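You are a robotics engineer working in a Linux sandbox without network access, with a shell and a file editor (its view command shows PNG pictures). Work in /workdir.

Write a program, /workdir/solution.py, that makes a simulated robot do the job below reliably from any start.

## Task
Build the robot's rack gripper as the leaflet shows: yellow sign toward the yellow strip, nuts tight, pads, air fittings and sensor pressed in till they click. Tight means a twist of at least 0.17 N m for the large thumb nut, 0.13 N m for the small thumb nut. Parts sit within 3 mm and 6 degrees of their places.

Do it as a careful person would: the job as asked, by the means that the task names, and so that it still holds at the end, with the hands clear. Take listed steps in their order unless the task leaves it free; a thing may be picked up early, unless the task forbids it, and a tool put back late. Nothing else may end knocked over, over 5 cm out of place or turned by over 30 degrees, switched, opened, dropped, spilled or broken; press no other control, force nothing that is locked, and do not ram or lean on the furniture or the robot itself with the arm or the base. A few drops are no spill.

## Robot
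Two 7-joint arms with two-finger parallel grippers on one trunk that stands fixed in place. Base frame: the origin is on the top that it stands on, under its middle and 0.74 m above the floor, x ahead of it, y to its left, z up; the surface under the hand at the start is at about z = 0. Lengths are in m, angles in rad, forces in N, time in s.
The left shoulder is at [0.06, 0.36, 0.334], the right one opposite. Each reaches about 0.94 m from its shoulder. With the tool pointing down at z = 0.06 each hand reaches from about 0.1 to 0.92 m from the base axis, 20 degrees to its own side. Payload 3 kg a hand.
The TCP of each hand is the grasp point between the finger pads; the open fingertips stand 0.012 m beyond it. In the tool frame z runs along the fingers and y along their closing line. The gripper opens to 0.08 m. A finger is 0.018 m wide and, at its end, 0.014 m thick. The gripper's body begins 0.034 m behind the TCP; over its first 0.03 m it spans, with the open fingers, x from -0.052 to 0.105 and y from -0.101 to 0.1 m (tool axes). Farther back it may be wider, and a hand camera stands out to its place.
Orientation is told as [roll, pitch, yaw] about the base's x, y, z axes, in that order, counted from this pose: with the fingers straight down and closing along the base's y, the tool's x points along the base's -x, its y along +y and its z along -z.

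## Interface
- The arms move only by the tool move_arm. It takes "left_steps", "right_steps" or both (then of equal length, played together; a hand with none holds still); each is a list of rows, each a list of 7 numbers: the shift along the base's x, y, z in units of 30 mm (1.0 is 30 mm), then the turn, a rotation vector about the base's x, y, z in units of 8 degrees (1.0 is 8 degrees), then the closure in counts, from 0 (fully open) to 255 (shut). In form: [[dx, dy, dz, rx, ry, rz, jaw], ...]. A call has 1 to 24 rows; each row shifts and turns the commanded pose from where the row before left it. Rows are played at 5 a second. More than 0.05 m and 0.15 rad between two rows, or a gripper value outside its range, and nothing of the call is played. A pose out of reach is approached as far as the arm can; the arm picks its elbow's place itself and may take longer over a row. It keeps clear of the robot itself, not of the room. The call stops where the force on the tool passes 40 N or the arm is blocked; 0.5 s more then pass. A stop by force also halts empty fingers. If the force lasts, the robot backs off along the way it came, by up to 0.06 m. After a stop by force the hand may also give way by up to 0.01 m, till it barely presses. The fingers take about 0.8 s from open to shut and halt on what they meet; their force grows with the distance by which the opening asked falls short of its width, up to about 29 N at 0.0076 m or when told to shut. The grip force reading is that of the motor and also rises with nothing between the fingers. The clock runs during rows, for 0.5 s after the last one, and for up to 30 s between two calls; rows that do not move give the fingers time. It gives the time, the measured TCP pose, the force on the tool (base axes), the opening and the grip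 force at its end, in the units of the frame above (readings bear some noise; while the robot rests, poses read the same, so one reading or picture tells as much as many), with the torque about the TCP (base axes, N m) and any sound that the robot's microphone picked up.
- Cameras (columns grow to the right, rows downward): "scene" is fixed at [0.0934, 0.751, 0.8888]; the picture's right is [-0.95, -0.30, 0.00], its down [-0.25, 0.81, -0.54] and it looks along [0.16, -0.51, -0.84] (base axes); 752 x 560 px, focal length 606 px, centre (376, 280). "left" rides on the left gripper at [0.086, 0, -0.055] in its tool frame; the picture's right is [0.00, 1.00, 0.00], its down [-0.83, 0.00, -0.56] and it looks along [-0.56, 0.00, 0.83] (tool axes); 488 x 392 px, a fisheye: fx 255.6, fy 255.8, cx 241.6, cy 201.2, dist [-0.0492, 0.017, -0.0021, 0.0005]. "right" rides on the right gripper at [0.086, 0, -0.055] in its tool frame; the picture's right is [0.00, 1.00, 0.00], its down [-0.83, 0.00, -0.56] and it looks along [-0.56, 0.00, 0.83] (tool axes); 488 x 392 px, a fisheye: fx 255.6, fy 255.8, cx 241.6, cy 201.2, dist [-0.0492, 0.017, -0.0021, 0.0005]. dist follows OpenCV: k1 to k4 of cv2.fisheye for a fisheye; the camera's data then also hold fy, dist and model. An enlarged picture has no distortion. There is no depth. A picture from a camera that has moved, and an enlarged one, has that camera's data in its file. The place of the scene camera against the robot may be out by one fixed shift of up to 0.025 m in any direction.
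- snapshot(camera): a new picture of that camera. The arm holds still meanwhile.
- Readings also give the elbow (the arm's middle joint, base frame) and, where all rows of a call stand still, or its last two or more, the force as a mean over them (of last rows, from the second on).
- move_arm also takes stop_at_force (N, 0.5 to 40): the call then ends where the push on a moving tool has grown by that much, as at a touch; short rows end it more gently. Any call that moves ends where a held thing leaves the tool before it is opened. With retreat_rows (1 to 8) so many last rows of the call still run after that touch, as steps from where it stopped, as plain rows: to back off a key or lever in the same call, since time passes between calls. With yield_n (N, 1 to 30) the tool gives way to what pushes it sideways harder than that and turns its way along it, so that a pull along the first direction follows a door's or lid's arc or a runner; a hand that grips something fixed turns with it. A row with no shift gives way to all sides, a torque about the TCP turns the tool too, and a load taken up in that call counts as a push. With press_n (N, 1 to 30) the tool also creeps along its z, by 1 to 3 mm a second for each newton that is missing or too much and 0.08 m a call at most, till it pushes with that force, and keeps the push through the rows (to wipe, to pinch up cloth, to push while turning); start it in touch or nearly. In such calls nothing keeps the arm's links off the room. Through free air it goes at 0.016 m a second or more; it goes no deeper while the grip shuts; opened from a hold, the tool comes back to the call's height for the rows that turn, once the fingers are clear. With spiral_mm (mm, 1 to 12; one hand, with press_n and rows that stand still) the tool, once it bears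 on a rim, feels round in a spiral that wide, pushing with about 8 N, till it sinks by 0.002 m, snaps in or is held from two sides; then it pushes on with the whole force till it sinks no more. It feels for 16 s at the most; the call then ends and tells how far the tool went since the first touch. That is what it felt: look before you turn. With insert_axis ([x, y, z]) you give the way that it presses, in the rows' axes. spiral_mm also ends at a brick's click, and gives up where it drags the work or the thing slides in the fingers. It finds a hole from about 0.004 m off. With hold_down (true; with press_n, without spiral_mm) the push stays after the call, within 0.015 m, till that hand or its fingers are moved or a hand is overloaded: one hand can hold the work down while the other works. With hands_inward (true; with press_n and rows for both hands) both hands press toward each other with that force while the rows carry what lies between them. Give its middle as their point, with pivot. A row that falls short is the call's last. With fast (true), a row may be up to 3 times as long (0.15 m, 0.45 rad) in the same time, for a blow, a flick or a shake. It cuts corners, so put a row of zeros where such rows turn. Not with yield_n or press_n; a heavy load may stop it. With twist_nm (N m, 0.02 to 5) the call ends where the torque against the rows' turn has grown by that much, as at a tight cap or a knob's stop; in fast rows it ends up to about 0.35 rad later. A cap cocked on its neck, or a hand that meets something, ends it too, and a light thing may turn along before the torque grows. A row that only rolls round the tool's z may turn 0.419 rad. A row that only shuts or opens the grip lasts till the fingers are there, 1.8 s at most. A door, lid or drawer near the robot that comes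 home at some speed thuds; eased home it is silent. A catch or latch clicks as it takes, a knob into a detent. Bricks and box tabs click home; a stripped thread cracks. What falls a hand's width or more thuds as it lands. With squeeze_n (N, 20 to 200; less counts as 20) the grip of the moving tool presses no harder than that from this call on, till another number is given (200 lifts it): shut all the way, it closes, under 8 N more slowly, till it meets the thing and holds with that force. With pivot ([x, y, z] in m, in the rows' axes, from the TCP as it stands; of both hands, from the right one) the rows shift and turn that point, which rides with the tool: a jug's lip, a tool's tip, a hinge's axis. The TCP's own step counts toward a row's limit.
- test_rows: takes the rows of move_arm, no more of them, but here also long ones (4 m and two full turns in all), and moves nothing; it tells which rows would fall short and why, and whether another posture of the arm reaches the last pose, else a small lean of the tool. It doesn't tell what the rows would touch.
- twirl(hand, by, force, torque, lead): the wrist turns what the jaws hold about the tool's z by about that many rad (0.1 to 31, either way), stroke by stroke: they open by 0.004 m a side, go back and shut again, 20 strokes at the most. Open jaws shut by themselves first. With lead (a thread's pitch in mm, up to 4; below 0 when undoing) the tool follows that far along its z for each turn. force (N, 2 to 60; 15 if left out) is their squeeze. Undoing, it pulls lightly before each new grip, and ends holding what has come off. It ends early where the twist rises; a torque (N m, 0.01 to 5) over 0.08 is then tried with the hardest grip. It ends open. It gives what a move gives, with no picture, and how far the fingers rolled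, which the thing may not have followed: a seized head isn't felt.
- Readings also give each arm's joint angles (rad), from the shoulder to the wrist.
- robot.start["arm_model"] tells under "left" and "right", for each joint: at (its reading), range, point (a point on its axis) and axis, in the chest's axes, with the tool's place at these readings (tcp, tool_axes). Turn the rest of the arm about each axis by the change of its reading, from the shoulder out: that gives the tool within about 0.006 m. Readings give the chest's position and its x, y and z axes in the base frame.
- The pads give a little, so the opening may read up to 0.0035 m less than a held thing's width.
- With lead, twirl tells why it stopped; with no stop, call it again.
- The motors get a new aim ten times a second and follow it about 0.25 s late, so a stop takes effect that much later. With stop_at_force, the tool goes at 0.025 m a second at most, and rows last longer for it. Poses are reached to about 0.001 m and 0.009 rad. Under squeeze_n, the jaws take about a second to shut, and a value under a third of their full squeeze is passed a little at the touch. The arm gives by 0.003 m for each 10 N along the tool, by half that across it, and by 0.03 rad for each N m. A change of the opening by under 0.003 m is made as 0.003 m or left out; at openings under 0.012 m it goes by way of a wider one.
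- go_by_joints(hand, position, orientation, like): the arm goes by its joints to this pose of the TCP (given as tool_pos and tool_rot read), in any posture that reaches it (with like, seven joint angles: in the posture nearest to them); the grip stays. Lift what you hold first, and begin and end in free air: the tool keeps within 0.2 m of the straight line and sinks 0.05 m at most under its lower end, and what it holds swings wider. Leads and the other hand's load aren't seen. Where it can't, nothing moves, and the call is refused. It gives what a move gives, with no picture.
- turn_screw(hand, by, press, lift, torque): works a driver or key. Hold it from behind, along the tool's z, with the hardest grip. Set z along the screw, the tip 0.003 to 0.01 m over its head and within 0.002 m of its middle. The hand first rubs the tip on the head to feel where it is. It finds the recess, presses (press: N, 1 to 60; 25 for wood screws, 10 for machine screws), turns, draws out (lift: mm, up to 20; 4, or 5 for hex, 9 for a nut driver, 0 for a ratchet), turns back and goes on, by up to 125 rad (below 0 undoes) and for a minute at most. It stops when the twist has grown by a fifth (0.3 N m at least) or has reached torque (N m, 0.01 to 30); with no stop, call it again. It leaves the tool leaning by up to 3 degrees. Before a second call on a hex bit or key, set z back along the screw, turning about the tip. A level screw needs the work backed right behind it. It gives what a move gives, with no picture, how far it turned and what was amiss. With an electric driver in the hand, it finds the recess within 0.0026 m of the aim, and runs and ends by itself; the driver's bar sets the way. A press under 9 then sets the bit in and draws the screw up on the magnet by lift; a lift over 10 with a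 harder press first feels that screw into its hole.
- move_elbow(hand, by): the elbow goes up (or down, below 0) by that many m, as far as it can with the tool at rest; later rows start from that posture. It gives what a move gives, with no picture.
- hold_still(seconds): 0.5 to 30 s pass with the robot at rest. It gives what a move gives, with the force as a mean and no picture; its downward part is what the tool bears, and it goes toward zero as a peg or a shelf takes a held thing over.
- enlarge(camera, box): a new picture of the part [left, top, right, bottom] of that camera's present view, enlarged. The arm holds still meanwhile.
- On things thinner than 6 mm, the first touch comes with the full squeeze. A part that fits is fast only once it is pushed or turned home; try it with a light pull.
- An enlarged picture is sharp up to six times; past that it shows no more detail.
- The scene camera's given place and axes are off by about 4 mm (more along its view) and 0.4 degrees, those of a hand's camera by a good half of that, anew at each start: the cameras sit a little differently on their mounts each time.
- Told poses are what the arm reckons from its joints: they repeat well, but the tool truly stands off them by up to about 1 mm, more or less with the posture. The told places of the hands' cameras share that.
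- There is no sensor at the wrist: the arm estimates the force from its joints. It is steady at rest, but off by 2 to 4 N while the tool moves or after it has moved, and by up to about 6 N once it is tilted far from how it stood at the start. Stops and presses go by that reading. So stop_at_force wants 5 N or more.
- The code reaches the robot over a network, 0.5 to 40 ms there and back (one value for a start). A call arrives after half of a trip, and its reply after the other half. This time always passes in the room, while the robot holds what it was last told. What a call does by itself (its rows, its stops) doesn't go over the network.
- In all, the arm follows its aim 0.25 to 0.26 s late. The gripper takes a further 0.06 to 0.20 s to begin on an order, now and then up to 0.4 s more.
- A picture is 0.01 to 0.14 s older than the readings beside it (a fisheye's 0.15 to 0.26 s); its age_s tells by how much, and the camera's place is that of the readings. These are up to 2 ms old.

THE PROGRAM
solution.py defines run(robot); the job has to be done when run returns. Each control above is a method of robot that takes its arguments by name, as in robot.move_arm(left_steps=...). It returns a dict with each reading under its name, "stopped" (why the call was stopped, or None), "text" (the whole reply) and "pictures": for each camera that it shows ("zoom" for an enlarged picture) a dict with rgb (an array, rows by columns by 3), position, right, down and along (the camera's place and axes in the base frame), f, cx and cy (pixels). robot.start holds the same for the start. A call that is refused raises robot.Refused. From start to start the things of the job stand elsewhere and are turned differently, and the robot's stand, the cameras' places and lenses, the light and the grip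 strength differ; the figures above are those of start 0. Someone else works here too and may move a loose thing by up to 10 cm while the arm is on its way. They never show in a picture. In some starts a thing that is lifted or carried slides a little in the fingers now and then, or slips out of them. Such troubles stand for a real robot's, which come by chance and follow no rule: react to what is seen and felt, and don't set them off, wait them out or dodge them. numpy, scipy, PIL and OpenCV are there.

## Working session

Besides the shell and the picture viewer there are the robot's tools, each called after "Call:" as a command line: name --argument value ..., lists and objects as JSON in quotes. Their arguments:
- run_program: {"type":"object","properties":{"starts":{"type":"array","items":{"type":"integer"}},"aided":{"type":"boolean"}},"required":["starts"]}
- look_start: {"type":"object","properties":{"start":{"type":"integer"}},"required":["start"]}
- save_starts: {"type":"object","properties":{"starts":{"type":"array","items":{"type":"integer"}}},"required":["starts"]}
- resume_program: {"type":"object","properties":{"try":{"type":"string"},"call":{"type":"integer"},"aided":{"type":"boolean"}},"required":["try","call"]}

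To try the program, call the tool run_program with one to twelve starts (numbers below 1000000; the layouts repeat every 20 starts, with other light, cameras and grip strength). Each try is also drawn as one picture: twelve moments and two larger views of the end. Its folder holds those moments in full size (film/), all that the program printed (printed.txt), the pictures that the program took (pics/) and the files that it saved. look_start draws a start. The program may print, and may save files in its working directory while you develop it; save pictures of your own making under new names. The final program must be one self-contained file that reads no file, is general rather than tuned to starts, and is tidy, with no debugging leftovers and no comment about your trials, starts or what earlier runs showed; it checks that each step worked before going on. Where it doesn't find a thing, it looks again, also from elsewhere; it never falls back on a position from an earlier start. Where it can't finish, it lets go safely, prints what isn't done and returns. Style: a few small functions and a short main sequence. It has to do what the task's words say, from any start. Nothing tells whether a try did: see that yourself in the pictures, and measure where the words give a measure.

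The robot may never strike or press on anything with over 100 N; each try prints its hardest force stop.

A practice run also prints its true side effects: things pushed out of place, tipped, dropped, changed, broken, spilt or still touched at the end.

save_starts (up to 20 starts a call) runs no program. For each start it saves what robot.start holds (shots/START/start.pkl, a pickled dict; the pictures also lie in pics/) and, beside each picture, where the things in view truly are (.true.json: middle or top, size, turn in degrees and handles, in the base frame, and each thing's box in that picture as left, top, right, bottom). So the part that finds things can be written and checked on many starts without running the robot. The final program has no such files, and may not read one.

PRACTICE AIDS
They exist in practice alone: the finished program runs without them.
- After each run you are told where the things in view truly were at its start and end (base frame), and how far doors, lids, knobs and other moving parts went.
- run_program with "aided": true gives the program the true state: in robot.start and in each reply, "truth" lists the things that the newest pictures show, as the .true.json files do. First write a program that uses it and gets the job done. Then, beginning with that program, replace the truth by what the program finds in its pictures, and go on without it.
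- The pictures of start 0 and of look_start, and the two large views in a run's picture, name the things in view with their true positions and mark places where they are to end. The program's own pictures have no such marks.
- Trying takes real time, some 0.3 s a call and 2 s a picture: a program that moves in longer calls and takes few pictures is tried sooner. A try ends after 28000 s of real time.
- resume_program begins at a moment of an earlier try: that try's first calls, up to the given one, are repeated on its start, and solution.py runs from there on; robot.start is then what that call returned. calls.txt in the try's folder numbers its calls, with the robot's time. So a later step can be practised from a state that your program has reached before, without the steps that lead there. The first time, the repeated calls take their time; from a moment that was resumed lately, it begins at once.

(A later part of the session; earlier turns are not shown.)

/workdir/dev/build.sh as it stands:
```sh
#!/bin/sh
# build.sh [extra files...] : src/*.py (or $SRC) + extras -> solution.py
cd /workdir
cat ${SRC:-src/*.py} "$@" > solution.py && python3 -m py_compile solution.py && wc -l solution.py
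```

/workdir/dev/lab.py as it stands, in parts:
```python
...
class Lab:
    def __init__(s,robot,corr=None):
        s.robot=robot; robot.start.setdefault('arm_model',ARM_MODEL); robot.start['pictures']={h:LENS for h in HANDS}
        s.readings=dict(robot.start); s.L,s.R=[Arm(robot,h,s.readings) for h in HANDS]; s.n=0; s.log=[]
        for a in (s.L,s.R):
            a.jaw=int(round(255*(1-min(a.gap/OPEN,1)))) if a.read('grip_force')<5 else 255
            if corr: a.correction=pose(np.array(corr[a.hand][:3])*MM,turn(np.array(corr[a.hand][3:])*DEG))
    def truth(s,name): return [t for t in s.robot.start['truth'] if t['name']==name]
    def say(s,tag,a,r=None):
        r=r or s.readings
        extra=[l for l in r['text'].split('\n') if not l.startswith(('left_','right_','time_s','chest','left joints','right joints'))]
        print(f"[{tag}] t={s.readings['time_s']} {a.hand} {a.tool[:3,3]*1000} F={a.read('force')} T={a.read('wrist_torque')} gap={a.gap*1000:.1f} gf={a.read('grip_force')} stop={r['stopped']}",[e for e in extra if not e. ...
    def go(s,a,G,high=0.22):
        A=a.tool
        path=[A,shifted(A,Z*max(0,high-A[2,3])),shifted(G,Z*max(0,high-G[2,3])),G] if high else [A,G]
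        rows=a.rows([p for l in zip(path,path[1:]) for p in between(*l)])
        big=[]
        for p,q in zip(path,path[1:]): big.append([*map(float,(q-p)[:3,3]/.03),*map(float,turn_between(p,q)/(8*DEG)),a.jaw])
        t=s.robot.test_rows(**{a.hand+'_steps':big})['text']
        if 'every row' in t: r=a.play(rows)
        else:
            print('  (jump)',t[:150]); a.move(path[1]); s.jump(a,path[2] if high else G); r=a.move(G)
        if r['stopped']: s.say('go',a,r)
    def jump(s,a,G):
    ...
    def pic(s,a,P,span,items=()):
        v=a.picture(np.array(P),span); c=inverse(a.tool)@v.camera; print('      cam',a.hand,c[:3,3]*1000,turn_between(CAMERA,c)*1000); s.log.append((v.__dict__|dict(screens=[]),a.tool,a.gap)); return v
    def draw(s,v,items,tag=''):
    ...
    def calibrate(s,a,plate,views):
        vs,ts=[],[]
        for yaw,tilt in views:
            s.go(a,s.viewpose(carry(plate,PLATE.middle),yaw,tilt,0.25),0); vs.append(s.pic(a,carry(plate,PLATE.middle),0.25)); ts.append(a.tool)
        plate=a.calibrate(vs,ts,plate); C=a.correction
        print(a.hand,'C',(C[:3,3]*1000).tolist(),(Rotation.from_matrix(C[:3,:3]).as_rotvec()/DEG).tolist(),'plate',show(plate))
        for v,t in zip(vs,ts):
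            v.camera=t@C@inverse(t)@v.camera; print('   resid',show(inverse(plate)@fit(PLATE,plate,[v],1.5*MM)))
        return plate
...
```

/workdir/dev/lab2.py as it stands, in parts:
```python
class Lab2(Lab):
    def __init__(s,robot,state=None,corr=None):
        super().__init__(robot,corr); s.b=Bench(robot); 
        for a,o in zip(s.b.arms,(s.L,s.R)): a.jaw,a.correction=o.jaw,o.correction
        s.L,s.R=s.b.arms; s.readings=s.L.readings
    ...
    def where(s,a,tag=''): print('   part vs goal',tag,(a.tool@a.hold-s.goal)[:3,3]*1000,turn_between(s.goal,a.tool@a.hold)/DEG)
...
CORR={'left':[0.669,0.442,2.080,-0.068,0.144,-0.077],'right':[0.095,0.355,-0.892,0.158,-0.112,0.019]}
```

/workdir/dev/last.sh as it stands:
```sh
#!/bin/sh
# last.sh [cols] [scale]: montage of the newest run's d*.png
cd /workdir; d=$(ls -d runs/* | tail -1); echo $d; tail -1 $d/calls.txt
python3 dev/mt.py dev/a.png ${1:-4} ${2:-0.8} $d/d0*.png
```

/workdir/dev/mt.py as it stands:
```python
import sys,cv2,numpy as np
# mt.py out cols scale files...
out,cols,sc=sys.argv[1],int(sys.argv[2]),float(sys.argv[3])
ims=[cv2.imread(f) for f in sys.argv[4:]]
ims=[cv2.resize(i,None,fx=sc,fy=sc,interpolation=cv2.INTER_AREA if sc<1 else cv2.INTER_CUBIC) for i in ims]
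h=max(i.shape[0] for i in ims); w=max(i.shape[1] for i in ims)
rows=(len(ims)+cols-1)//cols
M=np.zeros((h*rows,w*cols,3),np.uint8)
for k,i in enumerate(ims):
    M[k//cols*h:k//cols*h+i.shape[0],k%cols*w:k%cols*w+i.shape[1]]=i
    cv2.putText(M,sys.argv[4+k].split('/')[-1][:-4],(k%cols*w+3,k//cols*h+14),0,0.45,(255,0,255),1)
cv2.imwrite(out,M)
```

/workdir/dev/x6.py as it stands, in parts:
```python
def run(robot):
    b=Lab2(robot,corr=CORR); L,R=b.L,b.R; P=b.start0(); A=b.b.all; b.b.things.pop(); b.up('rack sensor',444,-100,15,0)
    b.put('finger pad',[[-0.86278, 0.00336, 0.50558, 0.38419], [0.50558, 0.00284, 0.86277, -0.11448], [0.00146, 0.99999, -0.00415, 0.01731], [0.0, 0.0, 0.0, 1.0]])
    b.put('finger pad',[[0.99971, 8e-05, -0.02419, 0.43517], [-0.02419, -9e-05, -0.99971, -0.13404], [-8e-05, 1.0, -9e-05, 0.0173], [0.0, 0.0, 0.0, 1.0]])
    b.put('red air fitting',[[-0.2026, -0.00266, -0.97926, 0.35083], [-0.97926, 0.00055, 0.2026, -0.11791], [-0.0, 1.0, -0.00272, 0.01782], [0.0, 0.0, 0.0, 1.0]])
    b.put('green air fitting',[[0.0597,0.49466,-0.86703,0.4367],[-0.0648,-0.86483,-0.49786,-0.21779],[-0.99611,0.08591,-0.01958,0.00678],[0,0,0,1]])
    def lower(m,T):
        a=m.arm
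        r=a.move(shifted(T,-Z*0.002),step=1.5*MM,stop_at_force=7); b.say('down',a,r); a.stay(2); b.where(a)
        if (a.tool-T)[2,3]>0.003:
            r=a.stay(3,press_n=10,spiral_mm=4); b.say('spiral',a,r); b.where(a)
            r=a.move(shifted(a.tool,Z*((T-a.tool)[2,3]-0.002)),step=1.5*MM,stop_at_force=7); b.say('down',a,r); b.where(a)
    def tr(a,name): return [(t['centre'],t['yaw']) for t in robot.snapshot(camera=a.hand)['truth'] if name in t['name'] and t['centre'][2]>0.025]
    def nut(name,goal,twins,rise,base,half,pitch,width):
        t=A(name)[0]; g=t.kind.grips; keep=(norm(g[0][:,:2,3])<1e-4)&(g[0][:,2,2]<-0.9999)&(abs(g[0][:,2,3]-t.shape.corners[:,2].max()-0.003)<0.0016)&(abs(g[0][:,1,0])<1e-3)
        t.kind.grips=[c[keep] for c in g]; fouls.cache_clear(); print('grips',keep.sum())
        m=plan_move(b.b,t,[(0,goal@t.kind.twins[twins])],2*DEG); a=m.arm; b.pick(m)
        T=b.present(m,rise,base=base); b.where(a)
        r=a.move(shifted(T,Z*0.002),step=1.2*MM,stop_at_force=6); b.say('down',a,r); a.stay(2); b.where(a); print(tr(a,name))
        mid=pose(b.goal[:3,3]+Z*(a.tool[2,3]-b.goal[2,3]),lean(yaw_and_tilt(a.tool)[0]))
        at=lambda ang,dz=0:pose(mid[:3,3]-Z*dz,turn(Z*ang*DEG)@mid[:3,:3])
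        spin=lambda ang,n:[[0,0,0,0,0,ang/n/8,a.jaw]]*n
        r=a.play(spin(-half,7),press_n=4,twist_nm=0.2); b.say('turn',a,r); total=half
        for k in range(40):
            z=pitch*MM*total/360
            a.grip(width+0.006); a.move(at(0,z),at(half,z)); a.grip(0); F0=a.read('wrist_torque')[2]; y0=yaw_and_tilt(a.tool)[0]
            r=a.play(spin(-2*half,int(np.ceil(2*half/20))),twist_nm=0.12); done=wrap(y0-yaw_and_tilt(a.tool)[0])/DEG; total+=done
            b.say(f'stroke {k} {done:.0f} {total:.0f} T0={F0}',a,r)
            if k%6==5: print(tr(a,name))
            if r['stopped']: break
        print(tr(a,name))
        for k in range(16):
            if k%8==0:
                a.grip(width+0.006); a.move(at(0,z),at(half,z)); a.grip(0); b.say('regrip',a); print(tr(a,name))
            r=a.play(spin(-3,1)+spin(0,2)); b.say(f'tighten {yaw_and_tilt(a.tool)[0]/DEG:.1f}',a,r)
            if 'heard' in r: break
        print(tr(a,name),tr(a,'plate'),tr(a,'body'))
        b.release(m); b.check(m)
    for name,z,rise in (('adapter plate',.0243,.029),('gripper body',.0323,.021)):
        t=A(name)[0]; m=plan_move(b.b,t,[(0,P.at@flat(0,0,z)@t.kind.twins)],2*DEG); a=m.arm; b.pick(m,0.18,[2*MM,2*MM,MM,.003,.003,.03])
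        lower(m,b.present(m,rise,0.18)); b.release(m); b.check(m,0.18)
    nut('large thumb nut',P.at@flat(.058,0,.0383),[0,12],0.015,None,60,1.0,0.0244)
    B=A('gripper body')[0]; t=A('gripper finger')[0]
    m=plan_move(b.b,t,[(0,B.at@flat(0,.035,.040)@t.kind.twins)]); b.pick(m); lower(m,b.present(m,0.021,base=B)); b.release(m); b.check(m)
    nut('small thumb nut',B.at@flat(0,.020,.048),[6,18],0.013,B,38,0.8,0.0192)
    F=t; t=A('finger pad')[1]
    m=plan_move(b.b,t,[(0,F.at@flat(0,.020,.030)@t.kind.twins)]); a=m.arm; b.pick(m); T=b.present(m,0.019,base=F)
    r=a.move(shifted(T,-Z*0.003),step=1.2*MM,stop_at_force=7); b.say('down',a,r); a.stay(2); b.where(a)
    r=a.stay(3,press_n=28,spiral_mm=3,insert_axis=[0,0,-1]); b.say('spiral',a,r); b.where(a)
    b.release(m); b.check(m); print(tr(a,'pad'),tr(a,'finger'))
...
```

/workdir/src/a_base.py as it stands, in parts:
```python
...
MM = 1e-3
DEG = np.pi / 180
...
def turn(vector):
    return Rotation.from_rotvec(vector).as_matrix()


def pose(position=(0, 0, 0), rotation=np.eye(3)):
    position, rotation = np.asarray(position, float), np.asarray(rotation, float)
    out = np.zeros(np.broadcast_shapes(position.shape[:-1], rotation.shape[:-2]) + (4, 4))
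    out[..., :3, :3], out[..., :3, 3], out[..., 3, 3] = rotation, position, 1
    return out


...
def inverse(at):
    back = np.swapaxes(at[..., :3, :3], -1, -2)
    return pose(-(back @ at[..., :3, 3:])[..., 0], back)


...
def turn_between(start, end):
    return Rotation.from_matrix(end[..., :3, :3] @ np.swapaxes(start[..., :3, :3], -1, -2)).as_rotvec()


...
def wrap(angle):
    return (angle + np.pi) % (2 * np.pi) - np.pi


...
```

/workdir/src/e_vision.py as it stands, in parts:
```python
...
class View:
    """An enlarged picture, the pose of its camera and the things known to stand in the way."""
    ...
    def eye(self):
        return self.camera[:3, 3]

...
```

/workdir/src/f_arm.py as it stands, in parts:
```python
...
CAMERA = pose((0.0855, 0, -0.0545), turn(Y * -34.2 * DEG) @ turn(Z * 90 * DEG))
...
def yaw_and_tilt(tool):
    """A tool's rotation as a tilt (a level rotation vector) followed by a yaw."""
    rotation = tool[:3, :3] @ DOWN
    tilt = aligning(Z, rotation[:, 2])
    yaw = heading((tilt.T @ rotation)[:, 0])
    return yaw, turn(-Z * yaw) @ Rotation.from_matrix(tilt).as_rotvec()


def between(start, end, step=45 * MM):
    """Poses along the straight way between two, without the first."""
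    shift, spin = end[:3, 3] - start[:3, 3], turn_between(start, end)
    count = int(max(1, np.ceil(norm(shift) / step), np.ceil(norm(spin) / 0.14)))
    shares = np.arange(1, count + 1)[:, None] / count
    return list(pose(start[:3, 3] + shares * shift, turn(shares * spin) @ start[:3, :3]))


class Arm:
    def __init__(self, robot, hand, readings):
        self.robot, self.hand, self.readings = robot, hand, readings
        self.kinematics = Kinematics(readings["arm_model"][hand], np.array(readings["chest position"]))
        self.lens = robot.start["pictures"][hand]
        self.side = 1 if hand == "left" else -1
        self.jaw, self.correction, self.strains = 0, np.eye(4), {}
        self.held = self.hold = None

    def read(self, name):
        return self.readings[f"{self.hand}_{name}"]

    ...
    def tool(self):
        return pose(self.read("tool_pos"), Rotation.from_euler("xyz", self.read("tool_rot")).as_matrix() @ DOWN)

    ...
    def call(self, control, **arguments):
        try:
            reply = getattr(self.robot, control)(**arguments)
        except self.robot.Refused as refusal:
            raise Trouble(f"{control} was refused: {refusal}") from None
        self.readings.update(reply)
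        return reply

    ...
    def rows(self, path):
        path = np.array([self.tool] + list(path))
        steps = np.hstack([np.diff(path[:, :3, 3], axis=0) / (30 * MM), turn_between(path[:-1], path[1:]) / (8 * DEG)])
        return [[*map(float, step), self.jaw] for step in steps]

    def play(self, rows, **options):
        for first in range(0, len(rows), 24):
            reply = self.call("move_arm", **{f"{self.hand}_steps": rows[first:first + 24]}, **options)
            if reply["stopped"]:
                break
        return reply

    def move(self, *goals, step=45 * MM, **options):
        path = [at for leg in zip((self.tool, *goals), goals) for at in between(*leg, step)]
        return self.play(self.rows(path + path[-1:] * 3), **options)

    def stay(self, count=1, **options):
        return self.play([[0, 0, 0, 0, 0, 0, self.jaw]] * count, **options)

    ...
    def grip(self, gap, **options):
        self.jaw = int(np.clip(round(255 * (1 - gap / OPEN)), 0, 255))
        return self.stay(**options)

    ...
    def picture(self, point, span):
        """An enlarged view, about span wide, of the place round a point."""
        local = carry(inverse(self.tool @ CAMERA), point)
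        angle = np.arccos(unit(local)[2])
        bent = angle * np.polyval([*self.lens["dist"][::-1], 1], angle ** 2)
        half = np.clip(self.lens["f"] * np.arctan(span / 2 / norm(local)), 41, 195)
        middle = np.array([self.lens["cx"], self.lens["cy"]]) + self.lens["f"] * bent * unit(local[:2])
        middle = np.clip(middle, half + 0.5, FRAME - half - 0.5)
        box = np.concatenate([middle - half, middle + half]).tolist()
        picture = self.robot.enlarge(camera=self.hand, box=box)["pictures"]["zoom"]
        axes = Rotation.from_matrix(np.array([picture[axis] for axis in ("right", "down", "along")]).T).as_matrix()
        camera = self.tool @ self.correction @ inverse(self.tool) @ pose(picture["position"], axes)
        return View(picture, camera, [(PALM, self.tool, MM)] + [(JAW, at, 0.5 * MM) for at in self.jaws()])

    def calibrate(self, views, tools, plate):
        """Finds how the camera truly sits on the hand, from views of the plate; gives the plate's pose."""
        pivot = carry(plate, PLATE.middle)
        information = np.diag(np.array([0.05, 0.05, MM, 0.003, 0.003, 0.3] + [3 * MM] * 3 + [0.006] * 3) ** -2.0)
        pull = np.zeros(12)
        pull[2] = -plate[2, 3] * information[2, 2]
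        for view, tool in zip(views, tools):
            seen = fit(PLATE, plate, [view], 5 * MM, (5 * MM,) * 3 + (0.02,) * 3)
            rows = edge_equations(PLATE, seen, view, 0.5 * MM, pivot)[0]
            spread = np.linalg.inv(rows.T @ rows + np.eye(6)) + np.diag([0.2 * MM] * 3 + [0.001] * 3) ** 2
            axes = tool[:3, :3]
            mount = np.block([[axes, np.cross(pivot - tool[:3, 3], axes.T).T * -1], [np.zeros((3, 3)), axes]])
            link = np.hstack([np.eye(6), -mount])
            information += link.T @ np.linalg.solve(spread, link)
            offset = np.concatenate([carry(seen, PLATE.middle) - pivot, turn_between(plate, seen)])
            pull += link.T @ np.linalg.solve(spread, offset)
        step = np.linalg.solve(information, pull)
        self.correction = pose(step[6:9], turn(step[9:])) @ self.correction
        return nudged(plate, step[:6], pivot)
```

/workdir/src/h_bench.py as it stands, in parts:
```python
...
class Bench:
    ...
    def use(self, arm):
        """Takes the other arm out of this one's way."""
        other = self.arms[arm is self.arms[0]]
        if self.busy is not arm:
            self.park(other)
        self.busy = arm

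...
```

```bash
cd /workdir; dev/last.sh 6 0.55; cat $(ls -d runs/* | tail -1)/printed.txt | cut -c1-230
```

```text
runs/012_start0
137 210.2 s enlarge
PICK adapter plate left 1.23 (np.float64(-107.0), array([0., 0., 0.]), array([400. , 431. ,  31.9])) (np.float64(-83.0), array([0., 0., 0.]), array([383.2, 194.8,  37.8]))
      cam left [ 85.7    0.85 -53.3 ] [-1.29  2.71 -1.54]
  refit [ 0.54 -1.05  0.49] [-0.04  0.03  0.18] [0.41 0.35]
   settle [-0.15 -0.26  0.31]/7
[at] t=13.7 left [400.4 429.7  32.7] F=[0.3, 0.1, -2.3] T=[0.19, -0.08, -0.11] gap=66.0 gf=0.1 stop=None []
[grip] t=15.3 left [400.5 429.7  32.7] F=[-0.1, 1.9, -2.5] T=[-0.1, -0.06, -0.08] gap=49.5 gf=29.1 stop=None []
[lift] t=17.3 left [400.3 430.   82.9] F=[0.2, 0.9, -3.1] T=[-0.01, -0.03, -0.08] gap=49.5 gf=28.9 stop=None []
      cam left [ 85.72   0.71 -52.91] [-1.71  1.97 -2.1 ]
held moved in hand (tool axes) [-0.07  0.53  0.45] [ 0.05 -0.03  0.28] [0.35 0.31]
      cam left [ 85.42   0.67 -53.18] [-1.56  2.85 -2.04]
held moved in hand (tool axes) [-0.27  0.05 -0.15] [-0.28 -0.02 -0.06] [0.35 0.3 ]
   settle [-0.25 -0.06  2.08]/5 [0.48 0.24 0.39]/5 [ 0.44  0.37 -0.12]/8 [-0.16 -0.13  0.28]/5
[over] t=25.1 left [382.5 194.6  68.7] F=[0.9, 1.0, -2.6] T=[0.05, -0.22, 0.12] gap=49.5 gf=28.7 stop=None []
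[down] t=29.7 left [383.  193.8  42.6] F=[-0.1, 2.6, -1.2] T=[-0.28, -0.13, -0.06] gap=49.5 gf=29.0 stop=stopped in row 20 (left hand): the force on the tool changed by as much as was asked; the commanded pose now lies on the row'
   part vs goal  [-0.02 -0.64  4.19] [-0.14 -0.18 -0.04]
[spiral] t=47.5 left [383.4 195.2  38.8] F=[-2.2, -7.5, 5.2] T=[-0.28, 0.27, 0.01] gap=49.5 gf=28.4 stop=None ['the left tool went since the first touch: [0.0006, 0.0012, -0.0037]']
   part vs goal  [0.72 0.02 0.39] [-1.49  0.07  0.59]
[down] t=48.6 left [383.4 195.2  38.8] F=[-0.7, 0.6, -0.3] T=[0.26, 0.12, -0.04] gap=49.5 gf=28.8 stop=stopped in row 3 (left hand): the force on the tool changed by as much as was asked; the commanded pose now lies on the row's l
   part vs goal  [0.72 0.05 0.39] [-1.38  0.08  0.48]
[open] t=49.6 left [383.4 195.2  38.7] F=[0.3, 1.1, -2.1] T=[0.03, 0.03, -0.1] gap=57.4 gf=0.0 stop=None []
      cam left [ 85.5    0.76 -52.8 ] [-0.5   1.69 -2.66]
  ends [0.24 0.51 0.28] [-0.14  0.4   0.45] [0.42 0.34]
PICK gripper body left 1.08 (np.float64(153.0), array([0., 0., 0.]), array([299., 533.,  42.])) (np.float64(-173.0), array([0., 0., 0.]), array([383.2, 194.8,  62.9]))
      cam left [ 86.76   0.64 -53.04] [-2.    2.69 -0.91]
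  refit [ 0.71 -1.09  0.28] [ 0.02  0.13 -0.06] [0.95 0.81]
   settle [ 0.49 -0.11  0.32]/12
[at] t=64.6 left [300.2 531.8  42.6] F=[-0.9, 1.8, -1.7] T=[-0.1, -0.08, -0.04] gap=60.5 gf=0.1 stop=None []
[grip] t=66.2 left [300.2 531.8  42.7] F=[-0.6, 2.5, -2.3] T=[-0.15, -0.09, -0.08] gap=44.0 gf=29.0 stop=None []
[lift] t=70.1 left [299.4 531.6  92.5] F=[-0.4, 0.7, -6.4] T=[-0.04, -0.16, -0.16] gap=44.0 gf=29.2 stop=None []
      cam left [ 87.08   0.67 -53.12] [-0.25  2.04 -1.78]
held moved in hand (tool axes) [ 0.07  0.48 -0.07] [ 0.08 -0.03  0.21] [0.76 0.61]
      cam left [ 86.47   0.86 -53.11] [-1.36  1.2  -1.13]
held moved in hand (tool axes) [-0.31  0.23  2.27] [-0.11  0.4   0.33] [0.77 0.61]
   settle [ 0.75 -0.34 -0.81]/14 [0.05 0.66 0.59]/8 [ 0.2  -0.14 -0.11]/6
[over] t=86.2 left [384.1 195.5  87.4] F=[-0.1, -0.1, -4.1] T=[0.05, 0.0, 0.0] gap=44.0 gf=29.0 stop=None []
[down] t=89.9 left [384.  194.7  66.6] F=[-0.3, 2.8, -7.4] T=[-0.21, -0.07, 0.06] gap=44.0 gf=29.4 stop=stopped in row 16 (left hand): the force on the tool changed by as much as was asked; the commanded pose now lies on the row's
   part vs goal  [ 0.03 -0.95  1.19] [-0.09  0.14 -0.21]
[open] t=92.2 left [384.5 195.1  66.5] F=[0.0, 2.4, -2.8] T=[-0.17, -0.01, 0.07] gap=51.9 gf=0.1 stop=None []
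      cam left [ 86.31   0.79 -53.08] [-2.57  2.42 -2.09]
  ends [-0.09 -1.01  0.41] [-0.07 -0.02 -0.17] [0.97 0.8 ]
grips 4
PICK large thumb nut left 0.85 (np.float64(-0.0), array([0., 0., 0.]), array([223. , -42. ,  20.5])) (np.float64(-83.0), array([0., 0., 0.]), array([389.87, 137.18,  58.4 ]))
      cam left [ 86.12  -0.06 -52.91] [-0.35  2.21 -1.26]
  refit [ 0.54 -0.04  0.12] [0.11 0.22 0.13] [0.1  0.08]
   settle [0.02 0.76 0.18]/4 [ 0.52 -0.54  0.28]/4 [-0.58  0.26  0.28]/4 [ 0.62 -0.54 -0.72]/6 [-0.88  0.16  0.28]/4 [0.42 0.56 0.28]/4 [ 0.22 -0.54 -0.42]/10
[at] t=114.0 left [223.8 -42.6  20.2] F=[-0.9, 1.4, -0.8] T=[-0.08, -0.13, 0.05] gap=35.0 gf=0.1 stop=None []
[grip] t=114.9 left [223.8 -42.6  20.1] F=[-0.9, 1.4, -0.8] T=[-0.08, -0.11, 0.07] gap=22.7 gf=29.0 stop=None []
[lift] t=116.8 left [224.  -42.5  70. ] F=[-1.2, 2.4, -0.3] T=[-0.14, -0.24, 0.0] gap=22.7 gf=28.6 stop=None []
      cam left [ 85.94  -0.3  -53.1 ] [-1.27  3.09 -1.65]
held moved in hand (tool axes) [-0.19 -0.33  0.12] [ 0.17 -0.23 -0.18] [0.07 0.07]
      cam left [ 85.43   0.46 -53.39] [-0.69  2.48 -2.03]
held moved in hand (tool axes) [-0.59  0.69 -0.32] [ 0.21 -0.01  0.12] [0.07 0.07]
   settle [ 0.52 -0.61  2.51]/5 [ 0.2  -0.55 -0.28]/4 [0.1  0.45 0.12]/4 [0.06 0.46 0.01]/10 [ 0.3  -0.55 -0.38]/4 [-0.38  0.49  0.61]/5 [ 0.1  -0.45 -0.28]/4 [-0.18  0.31  0.21]/5
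[over] t=132.5 left [389.2 138.   73.8] F=[2.2, 3.5, 0.0] T=[-0.21, 0.15, -0.06] gap=22.7 gf=29.0 stop=None []
   part vs goal  [-0.1   0.35 16.12] [ 0.01 -0.24 -0.01]
[down] t=134.9 left [389.3 136.8  64.1] F=[-1.1, 0.9, -1.6] T=[-0.07, -0.24, 0.09] gap=22.4 gf=29.0 stop=stopped in row 9 (left hand): the force on the tool changed by as much as was asked; the commanded pose now lies on the row's
   part vs goal  [-0.2  -0.35  7.42] [ 0.01 -0.24 -0.01]
[([0.389, 0.138, 0.054], 82.0)]
[turn] t=137.8 left [389.  137.3  63.7] F=[-3.5, 0.3, 2.6] T=[0.02, -0.06, -0.11] gap=22.4 gf=29.5 stop=None []
[stroke 0 13 73 T0=-0.11] t=145.9 left [389.6 137.4  63.9] F=[-1.5, 1.0, -1.9] T=[-0.04, -0.15, 0.11] gap=23.1 gf=29.3 stop=stopped in row 2 (left hand): the torque grew by the amount asked; the commanded pose is now the measured 
[([0.389, 0.137, 0.053], 8.0)]
[regrip] t=151.7 left [389.5 137.6  65.1] F=[1.7, 2.7, -1.9] T=[-0.18, 0.11, 0.03] gap=22.4 gf=28.7 stop=None []
[([0.389, 0.137, 0.053], 8.0)]
[tighten -26.7] t=152.9 left [389.5 137.5  65. ] F=[-0.2, 1.9, -0.9] T=[-0.05, 0.0, 0.08] gap=22.4 gf=29.0 stop=None []
[tighten -29.8] t=154.0 left [389.5 137.5  65. ] F=[-1.7, 1.1, -0.7] T=[0.05, -0.16, 0.04] gap=22.4 gf=28.4 stop=None []
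[tighten -32.6] t=155.1 left [389.5 137.5  65. ] F=[-0.2, 1.3, -1.9] T=[0.01, 0.03, 0.05] gap=22.4 gf=28.9 stop=None []
[tighten -35.5] t=156.2 left [389.4 137.5  65. ] F=[1.9, 1.6, -1.6] T=[-0.19, 0.12, 0.0] gap=22.4 gf=29.0 stop=None []
[tighten -38.7] t=157.4 left [389.4 137.5  65. ] F=[-0.3, 1.0, -2.5] T=[-0.04, 0.0, -0.01] gap=22.4 gf=28.9 stop=None []
[tighten -41.8] t=158.5 left [389.4 137.5  65. ] F=[-1.9, 2.2, -0.4] T=[-0.18, -0.31, 0.02] gap=22.4 gf=29.0 stop=None []
[tighten -44.7] t=159.6 left [389.4 137.5  65. ] F=[-2.1, 2.5, -0.5] T=[-0.14, -0.2, -0.06] gap=22.4 gf=29.5 stop=None []
[tighten -47.7] t=160.8 left [389.4 137.5  65. ] F=[-1.4, 1.9, -2.9] T=[-0.14, -0.13, -0.05] gap=22.4 gf=28.9 stop=None []
[regrip] t=166.3 left [390.  137.3  64.7] F=[0.6, 1.8, -1.2] T=[-0.17, -0.03, 0.03] gap=22.9 gf=28.5 stop=None []
[([0.389, 0.137, 0.053], -16.0)]
[tighten -26.7] t=167.5 left [390.  137.3  64.7] F=[-1.2, 1.9, -1.7] T=[-0.25, -0.09, -0.06] gap=22.9 gf=28.4 stop=None []
[tighten -29.5] t=168.6 left [390.  137.3  64.7] F=[-0.1, 2.0, -1.6] T=[-0.16, 0.05, -0.08] gap=22.9 gf=29.0 stop=None []
[tighten -32.5] t=169.8 left [390.  137.2  64.7] F=[0.4, 3.3, -1.6] T=[-0.22, 0.12, -0.06] gap=22.9 gf=28.5 stop=None []
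[tighten -35.8] t=170.9 left [390.  137.2  64.7] F=[-0.5, 1.3, -2.5] T=[-0.14, -0.15, -0.04] gap=22.9 gf=28.6 stop=None []
[tighten -38.6] t=172.0 left [389.9 137.2  64.7] F=[-1.1, 2.0, -0.4] T=[-0.05, -0.07, 0.02] gap=22.9 gf=29.0 stop=None []
[tighten -41.5] t=173.2 left [389.9 137.1  64.7] F=[-0.7, 2.7, -0.3] T=[-0.2, -0.07, 0.07] gap=22.9 gf=29.2 stop=None []
[tighten -44.5] t=174.3 left [389.9 137.1  64.7] F=[0.1, 1.1, -2.1] T=[-0.1, 0.01, -0.09] gap=22.9 gf=29.3 stop=None []
[tighten -47.7] t=175.4 left [389.9 137.1  64.7] F=[0.1, 1.1, -1.8] T=[-0.02, 0.12, 0.06] gap=22.9 gf=29.0 stop=None []
[([0.389, 0.137, 0.053], -40.0)] [([0.38, 0.195, 0.026], -84.0), ([0.383, 0.196, 0.028], -83.0)] [([0.383, 0.194, 0.062], -84.0)]
[open] t=176.4 left [389.9 137.1  64.6] F=[0.1, 1.1, -2.0] T=[-0.02, 0.13, 0.05] gap=33.0 gf=0.0 stop=None []
      cam left [ 85.42  -0.07 -52.9 ] [-0.75  2.71 -3.08]
  ends [-0.02 -0.04  1.09] [ 0.29 -0.46  0.03] [0.1  0.02]
PICK gripper finger left 0.01 (np.float64(116.0), array([0., 0., 0.]), array([368.02,  18.23,  47.5 ])) (np.float64(-83.0), array([0., 0., 0.]), array([437.84, 201.12, 108.4 ]))
      cam left [ 86.87  -0.05 -53.21] [-2.37  3.31 -1.14]
  refit [-0.38  0.44 -0.03] [ 0.15 -0.15  0.12] [0.32 0.26]
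   settle [-0.13 -0.1   0.1 ]/6
[at] t=189.4 left [367.5  18.5  47.5] F=[0.5, 1.5, -1.7] T=[-0.07, 0.04, 0.2] gap=22.0 gf=0.1 stop=None []
[grip] t=190.5 left [367.5  18.5  47.4] F=[0.5, 1.4, -1.6] T=[-0.08, 0.04, 0.2] gap=5.5 gf=28.8 stop=None []
[lift] t=192.4 left [368.   17.9  97.2] F=[-0.9, 1.0, -2.0] T=[-0.11, -0.06, -0.03] gap=5.5 gf=28.8 stop=None []
      cam left [ 86.4    0.19 -52.97] [-1.48  2.91 -1.92]
held moved in hand (tool axes) [-0.07  0.14 -0.17] [-0.21  0.23  0.08] [0.26 0.21]
      cam left [ 85.46   0.25 -53.26] [-2.2   1.04 -2.51]
held moved in hand (tool axes) [-0.81  0.15 -0.55] [-0.09 -0.52  0.11] [0.26 0.22]
      cam left [ 85.46   0.25 -53.26] [-2.2   1.04 -2.51]
  target moved [-0.03 -1.17  0.55]
   settle [0.93 0.39 1.68]/6 [-0.17 -0.21  0.58]/6
[over] t=202.5 left [437.3 200.8 130.7] F=[-1.7, 2.7, -0.8] T=[-0.16, -0.21, 0.03] gap=5.5 gf=29.5 stop=None []
[down] t=207.0 left [437.9 200.3 108.4] F=[0.1, 2.2, 1.9] T=[-0.36, 0.14, 0.11] gap=5.5 gf=29.1 stop=None []
   part vs goal  [ 0.43 -0.64  0.27] [0.06 0.02 0.43]
[open] t=208.9 left [436.7 200.  106.2] F=[0.4, 3.3, -2.9] T=[-0.34, 0.06, 0.04] gap=13.6 gf=0.0 stop=None []
      cam left [ 85.58   0.68 -53.07] [-1.4   0.91 -2.43]
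  ends [ 0.48 -1.03  1.32] [ 0.02 -0.13  0.55] [0.32 0.26]
grips 4
Traceback (most recent call last):
  File "solution.py", line 1056, in run
    nut('small thumb nut',B.at@flat(0,.020,.048),[6,18],0.013,B,38,0.8,0.0192)
    ~~~^^^^^^^^^^^^^^^^^^^^^^^^^^^^^^^^^^^^^^^^^^^^^^^^^^^^^^^^^^^^^^^^^^^^^^^
  File "solution.py", line 1028, in nut
    m=plan_move(b.b,t,[(0,goal@t.kind.twins[twins])],2*DEG); a=m.arm; b.pick(m)
                                                               ^^^^^
AttributeError: 'NoneType' object has no attribute 'arm'
```

```bash
cd /workdir && python3 - <<'E'
s=open('src/f_arm.py').read()
s=s.replace('''        self.jaw, self.correction, self.strains = 0, np.eye(4), {}
''','''        self.jaw, self.mount, self.strains = 0, CAMERA, {}
''')
s=s.replace('''        axes = Rotation.from_matrix(np.array([picture[axis] for axis in ("right", "down", "along")]).T).as_matrix()
        camera = self.tool @ self.correction @ inverse(self.tool) @ pose(picture["position"], axes)
        return View(picture, camera, [''','''        return View(picture, self.tool @ self.mount, [''')
s=s.replace("self.correction = pose(step[6:9], turn(step[9:])) @ self.correction","self.mount = pose(step[6:9], turn(step[9:])) @ self.mount")
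open('src/f_arm.py','w').write(s)
s=open('dev/lab.py').read()
s=s.replace(" c=inverse(a.tool)@v.camera; print('      cam',a.hand,c[:3,3]*1000,turn_between(CAMERA,c)*1000);","")
s=s.replace("a.correction=pose(np.array(corr[a.hand][:3])*MM,turn(np.array(corr[a.hand][3:])*DEG))","a.mount=pose(np.array(corr[a.hand][:3])*MM,turn(np.array(corr[a.hand][3:])*DEG))@CAMERA")
s=s.replace("C=a.correction","C=a.mount@inverse(CAMERA)")
s=s.replace("stop={r['stopped']}","stop={(r['stopped'] or '')[:70]}")
open('dev/lab.py','w').write(s)
s=open('dev/lab2.py').read()
s=s.replace("a.jaw,a.correction=o.jaw,o.correction","a.jaw,a.mount=o.jaw,o.mount")
s=s.replace("            a.move(G)\n","            a.move(between(a.tool,G,1)[0] if len(es)==1 else pose((a.tool+0.6*(G-a.tool))[:3,3],turn(0.6*turn_between(a.tool,G))@a.tool[:3,:3]))\n")
open('dev/lab2.py','w').write(s)
s=open('dev/x6.py').read()
s=s.replace("b=Lab2(robot,corr=CORR);","b=Lab2(robot);")
s=s.replace("    def lower(m,T):","""    b.b.use(L); P.at=b.calibrate(L,P.at,[(0,34),(40,0),(-45,0),(-120,10)]); R.strain=lambda *a,**k:np.inf
    b.b.things.remove(A('small thumb nut')[0])
    def lower(m,T):""")
s=s.replace("r=a.stay(3,press_n=10,spiral_mm=4); b.say('spiral',a,r); b.where(a)\n","pass\n").replace("step=1.5*MM,stop_at_force=7","step=1.5*MM,stop_at_force=9")
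s=s.replace("twist_nm=0.12","twist_nm=0.3").replace("a.grip(width+0.006); a.move(at(0,z),at(half,z)); a.grip(0); F0","a.jaw=int(255*(1-(width+.006)/.08)); rows=spin(0,2)+a.rows([at(0,z)]+between(at(0,z),at(half,z))[1::2]+[at(half,z)]); rows=spin(0,2)+a.rows(between(a.tool,at(half,z))); a.jaw=255; a.play(rows+spin(0,3)); F0")
s=s.replace("[0,12],0.015,None,60","[0,12],0.015,None,75")
s=s.replace("r=a.play(spin(-3,1)+spin(0,2))","r=a.play(spin(-3,1)+spin(0,1))")
s=s.replace("        print(tr(a,name),tr(a,'plate')","""        a.grip(width+0.006); a.move(at(0,z),at(half,z)); y0=yaw_and_tilt(a.tool)[0]
        r=a.call('twirl',hand=a.hand,by=0.6,force=30,torque=0.3,lead=pitch); b.say(f'twirl {wrap(y0-yaw_and_tilt(a.tool)[0])/DEG}',a,r); a.jaw=int(255*(1-a.gap/.08))
        print(tr(a,name),tr(a,'plate')""")
open('dev/x6.py','w').write(s)
E
dev/build.sh dev/const.py dev/lab.py dev/lab2.py dev/x6.py
```

```text
1064 solution.py
```

Call:
run_program --starts '[0]' --aided true

```text
start 0: the program crashed; ended at 561 s after 245 calls; force stops 1, the hardest at 40 N; side effects: none; picture: runs/013_start0/film.png
truly, at the start (base frame, m): tool plate middle [0.38, 0.195, 0.026], turned -83.0 degrees; adapter plate middle [0.4, 0.431, 0.022], turned -107.0 degrees; gripper body middle [0.299, 0.533, 0.041], turned -117.0 degrees; gripper finger middle [0.386, 0.027, 0.035], turned 116.0 degrees; gripper finger middle [0.406, -0.03, 0.035], turned -159.0 degrees; large thumb nut middle [0.223, -0.042, 0.009], turned 169.0 degrees; small thumb nut middle [0.29, -0.175, 0.008], turned 178.0 degrees; finger pad middle [0.389, -0.106, 0.018], turned -30.0 degrees; large thumb nut middle [0.216, 0.004, 0.009], turned 10.0 degrees; small thumb nut middle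 [0.22, -0.176, 0.008], turned -134.0 degrees; finger pad middle [0.435, -0.144, 0.018], turned 179.0 degrees; green air fitting middle [0.421, -0.226, 0.007], turned 132.0 degrees; red air fitting middle [0.334, -0.112, 0.018], turned 168.0 degrees; rack sensor middle [0.444, -0.1, 0.043], turned -90.0 degrees; gripper leaflet middle [0.643, 0.116, 0.133], turned -91.0 degrees; finger parts board middle [0.352, -0.04, 0.012], turned -90.0 degrees
truly, at the end (base frame, m): tool plate middle [0.38, 0.195, 0.026], turned -83.0 degrees; adapter plate middle [0.384, 0.195, 0.028], turned -83.0 degrees; gripper body middle [0.383, 0.196, 0.062], turned -84.0 degrees; gripper finger middle [0.418, 0.2, 0.096], turned -83.0 degrees; gripper finger middle [0.406, -0.03, 0.035], turned -159.0 degrees; large thumb nut middle [0.49, 0.078, 0.011], turned 73.0 degrees; small thumb nut middle [0.29, -0.175, 0.008], turned 178.0 degrees; finger pad middle [0.389, -0.106, 0.018], turned -30.0 degrees; large thumb nut middle [0.216, 0.004, 0.009], turned 10.0 degrees; small thumb nut middle [0.384, 0.05, 0.019], turned 149.0 degrees; finger pad middle [0.435, -0.144, 0.018], turned 179.0 degrees; green air fitting middle [0.421, -0.226, 0.007], turned 132.0 degrees; red air fitting middle [0.334, -0.114, 0.018], turned -108.0 degrees; rack sensor middle [0.444, -0.1, 0.043], turned -90.0 degrees; finger parts board middle [0.352, -0.04, 0.012], turned -90.0 degrees; gripper leaflet middle [0.643, 0.116, 0.133], turned -91.0 degrees
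-0.09, -0.04] gap=5.5 gf=29.3 stop= []
held moved in hand (tool axes) [-0.02 -0.56 -0.74] [ 0.13  0.26 -0.36] [0.29 0.25]
held moved in hand (tool axes) [ 0.22  0.01 -0.11] [-0.14 -0.48  0.1 ] [0.3  0.25]
  target moved [-0.87 -0.26  0.16]
   settle [0.58 0.52 1.53]/11 [0.65 0.24 0.49]/7 [-0.55  0.04  0.29]/7 [-0.55  0.04  0.29]/7 [ 0.18 -0.22 -0.36]/6
[over] t=536.7 left [437.7 200.1 128.7] F=[0.7, 2.2, -2.2] T=[-0.1, 0.05, -0.07] gap=5.5 gf=28.3 stop= []
[down] t=541.0 left [438.8 199.9 107.2] F=[-1.1, 2.1, 5.2] T=[-0.11, 0.13, -0.08] gap=5.5 gf=28.8 stop= []
   part vs goal  [ 1.11 -0.29  0.23] [ 0.06  0.33 -0.16]
[open] t=543.3 left [438.6 199.8 107.4] F=[-0.2, 1.5, 0.2] T=[-0.1, 0.11, -0.06] gap=13.6 gf=0.2 stop= []
  ends [-0.39 -0.13  0.25] [ 0.14  0.13 -0.05] [0.32 0.27]
grips 4
PICK small thumb nut left 0.24 (np.float64(-0.0), array([0., 0., 0.]), array([ 220., -176.,   18.])) (np.float64(-173.0), array([-0., -0.,  0.]), array([402.96, 196.91,  97.24]))
  refit [ 1.31 -0.17  0.09] [-0.05 -0.15 -0.12] [0.09 0.08]
   settle [ 0.31  0.57 -0.79]/2 [-0.19 -0.53  0.21]/2
[at] t=553.9 left [ 221.1 -176.7   18.3] F=[-0.4, 1.0, -1.1] T=[-0.15, -0.06, 0.04] gap=35.6 gf=0.1 stop= []
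[grip] t=555.0 left [ 221.1 -176.7   18.3] F=[-0.7, 1.1, -1.1] T=[-0.16, -0.06, 0.05] gap=18.0 gf=29.2 stop= []
[lift] t=556.9 left [ 221.5 -176.5   68.2] F=[-0.6, 1.9, -3.2] T=[-0.15, -0.05, -0.12] gap=18.0 gf=29.3 stop= []
held moved in hand (tool axes) [-0.28 -0.47  0.39] [ 0.06  0.12 -0.  ] [0.06 0.06]
Traceback (most recent call last):
  File "solution.py", line 1058, in run
    nut('small thumb nut',B.at@flat(0,.020,.048),[6,18],0.013,B,38,0.8,0.0192)
    ~~~^^^^^^^^^^^^^^^^^^^^^^^^^^^^^^^^^^^^^^^^^^^^^^^^^^^^^^^^^^^^^^^^^^^^^^^
  File "solution.py", line 1029, in nut
    T=b.present(m,rise,base=base); b.where(a)
  File "solution.py", line 978, in present
    b.travel(a,s.hover(a,G0,0.005),then=[G]); a.move(shifted(G0,Z*0.003))
    ~~~~~~~~^^^^^^^^^^^^^^^^^^^^^^^^^^^^^^^^
  File "solution.py", line 792, in travel
    raise Trouble(f"the {arm.hand} arm was stopped on its way: {arm.readings['stopped']}")
<run_path>.Trouble: the left arm was stopped on its way: stopped in row 20 (left hand): the held thing left the tool; the commanded pose is now the measured one
```

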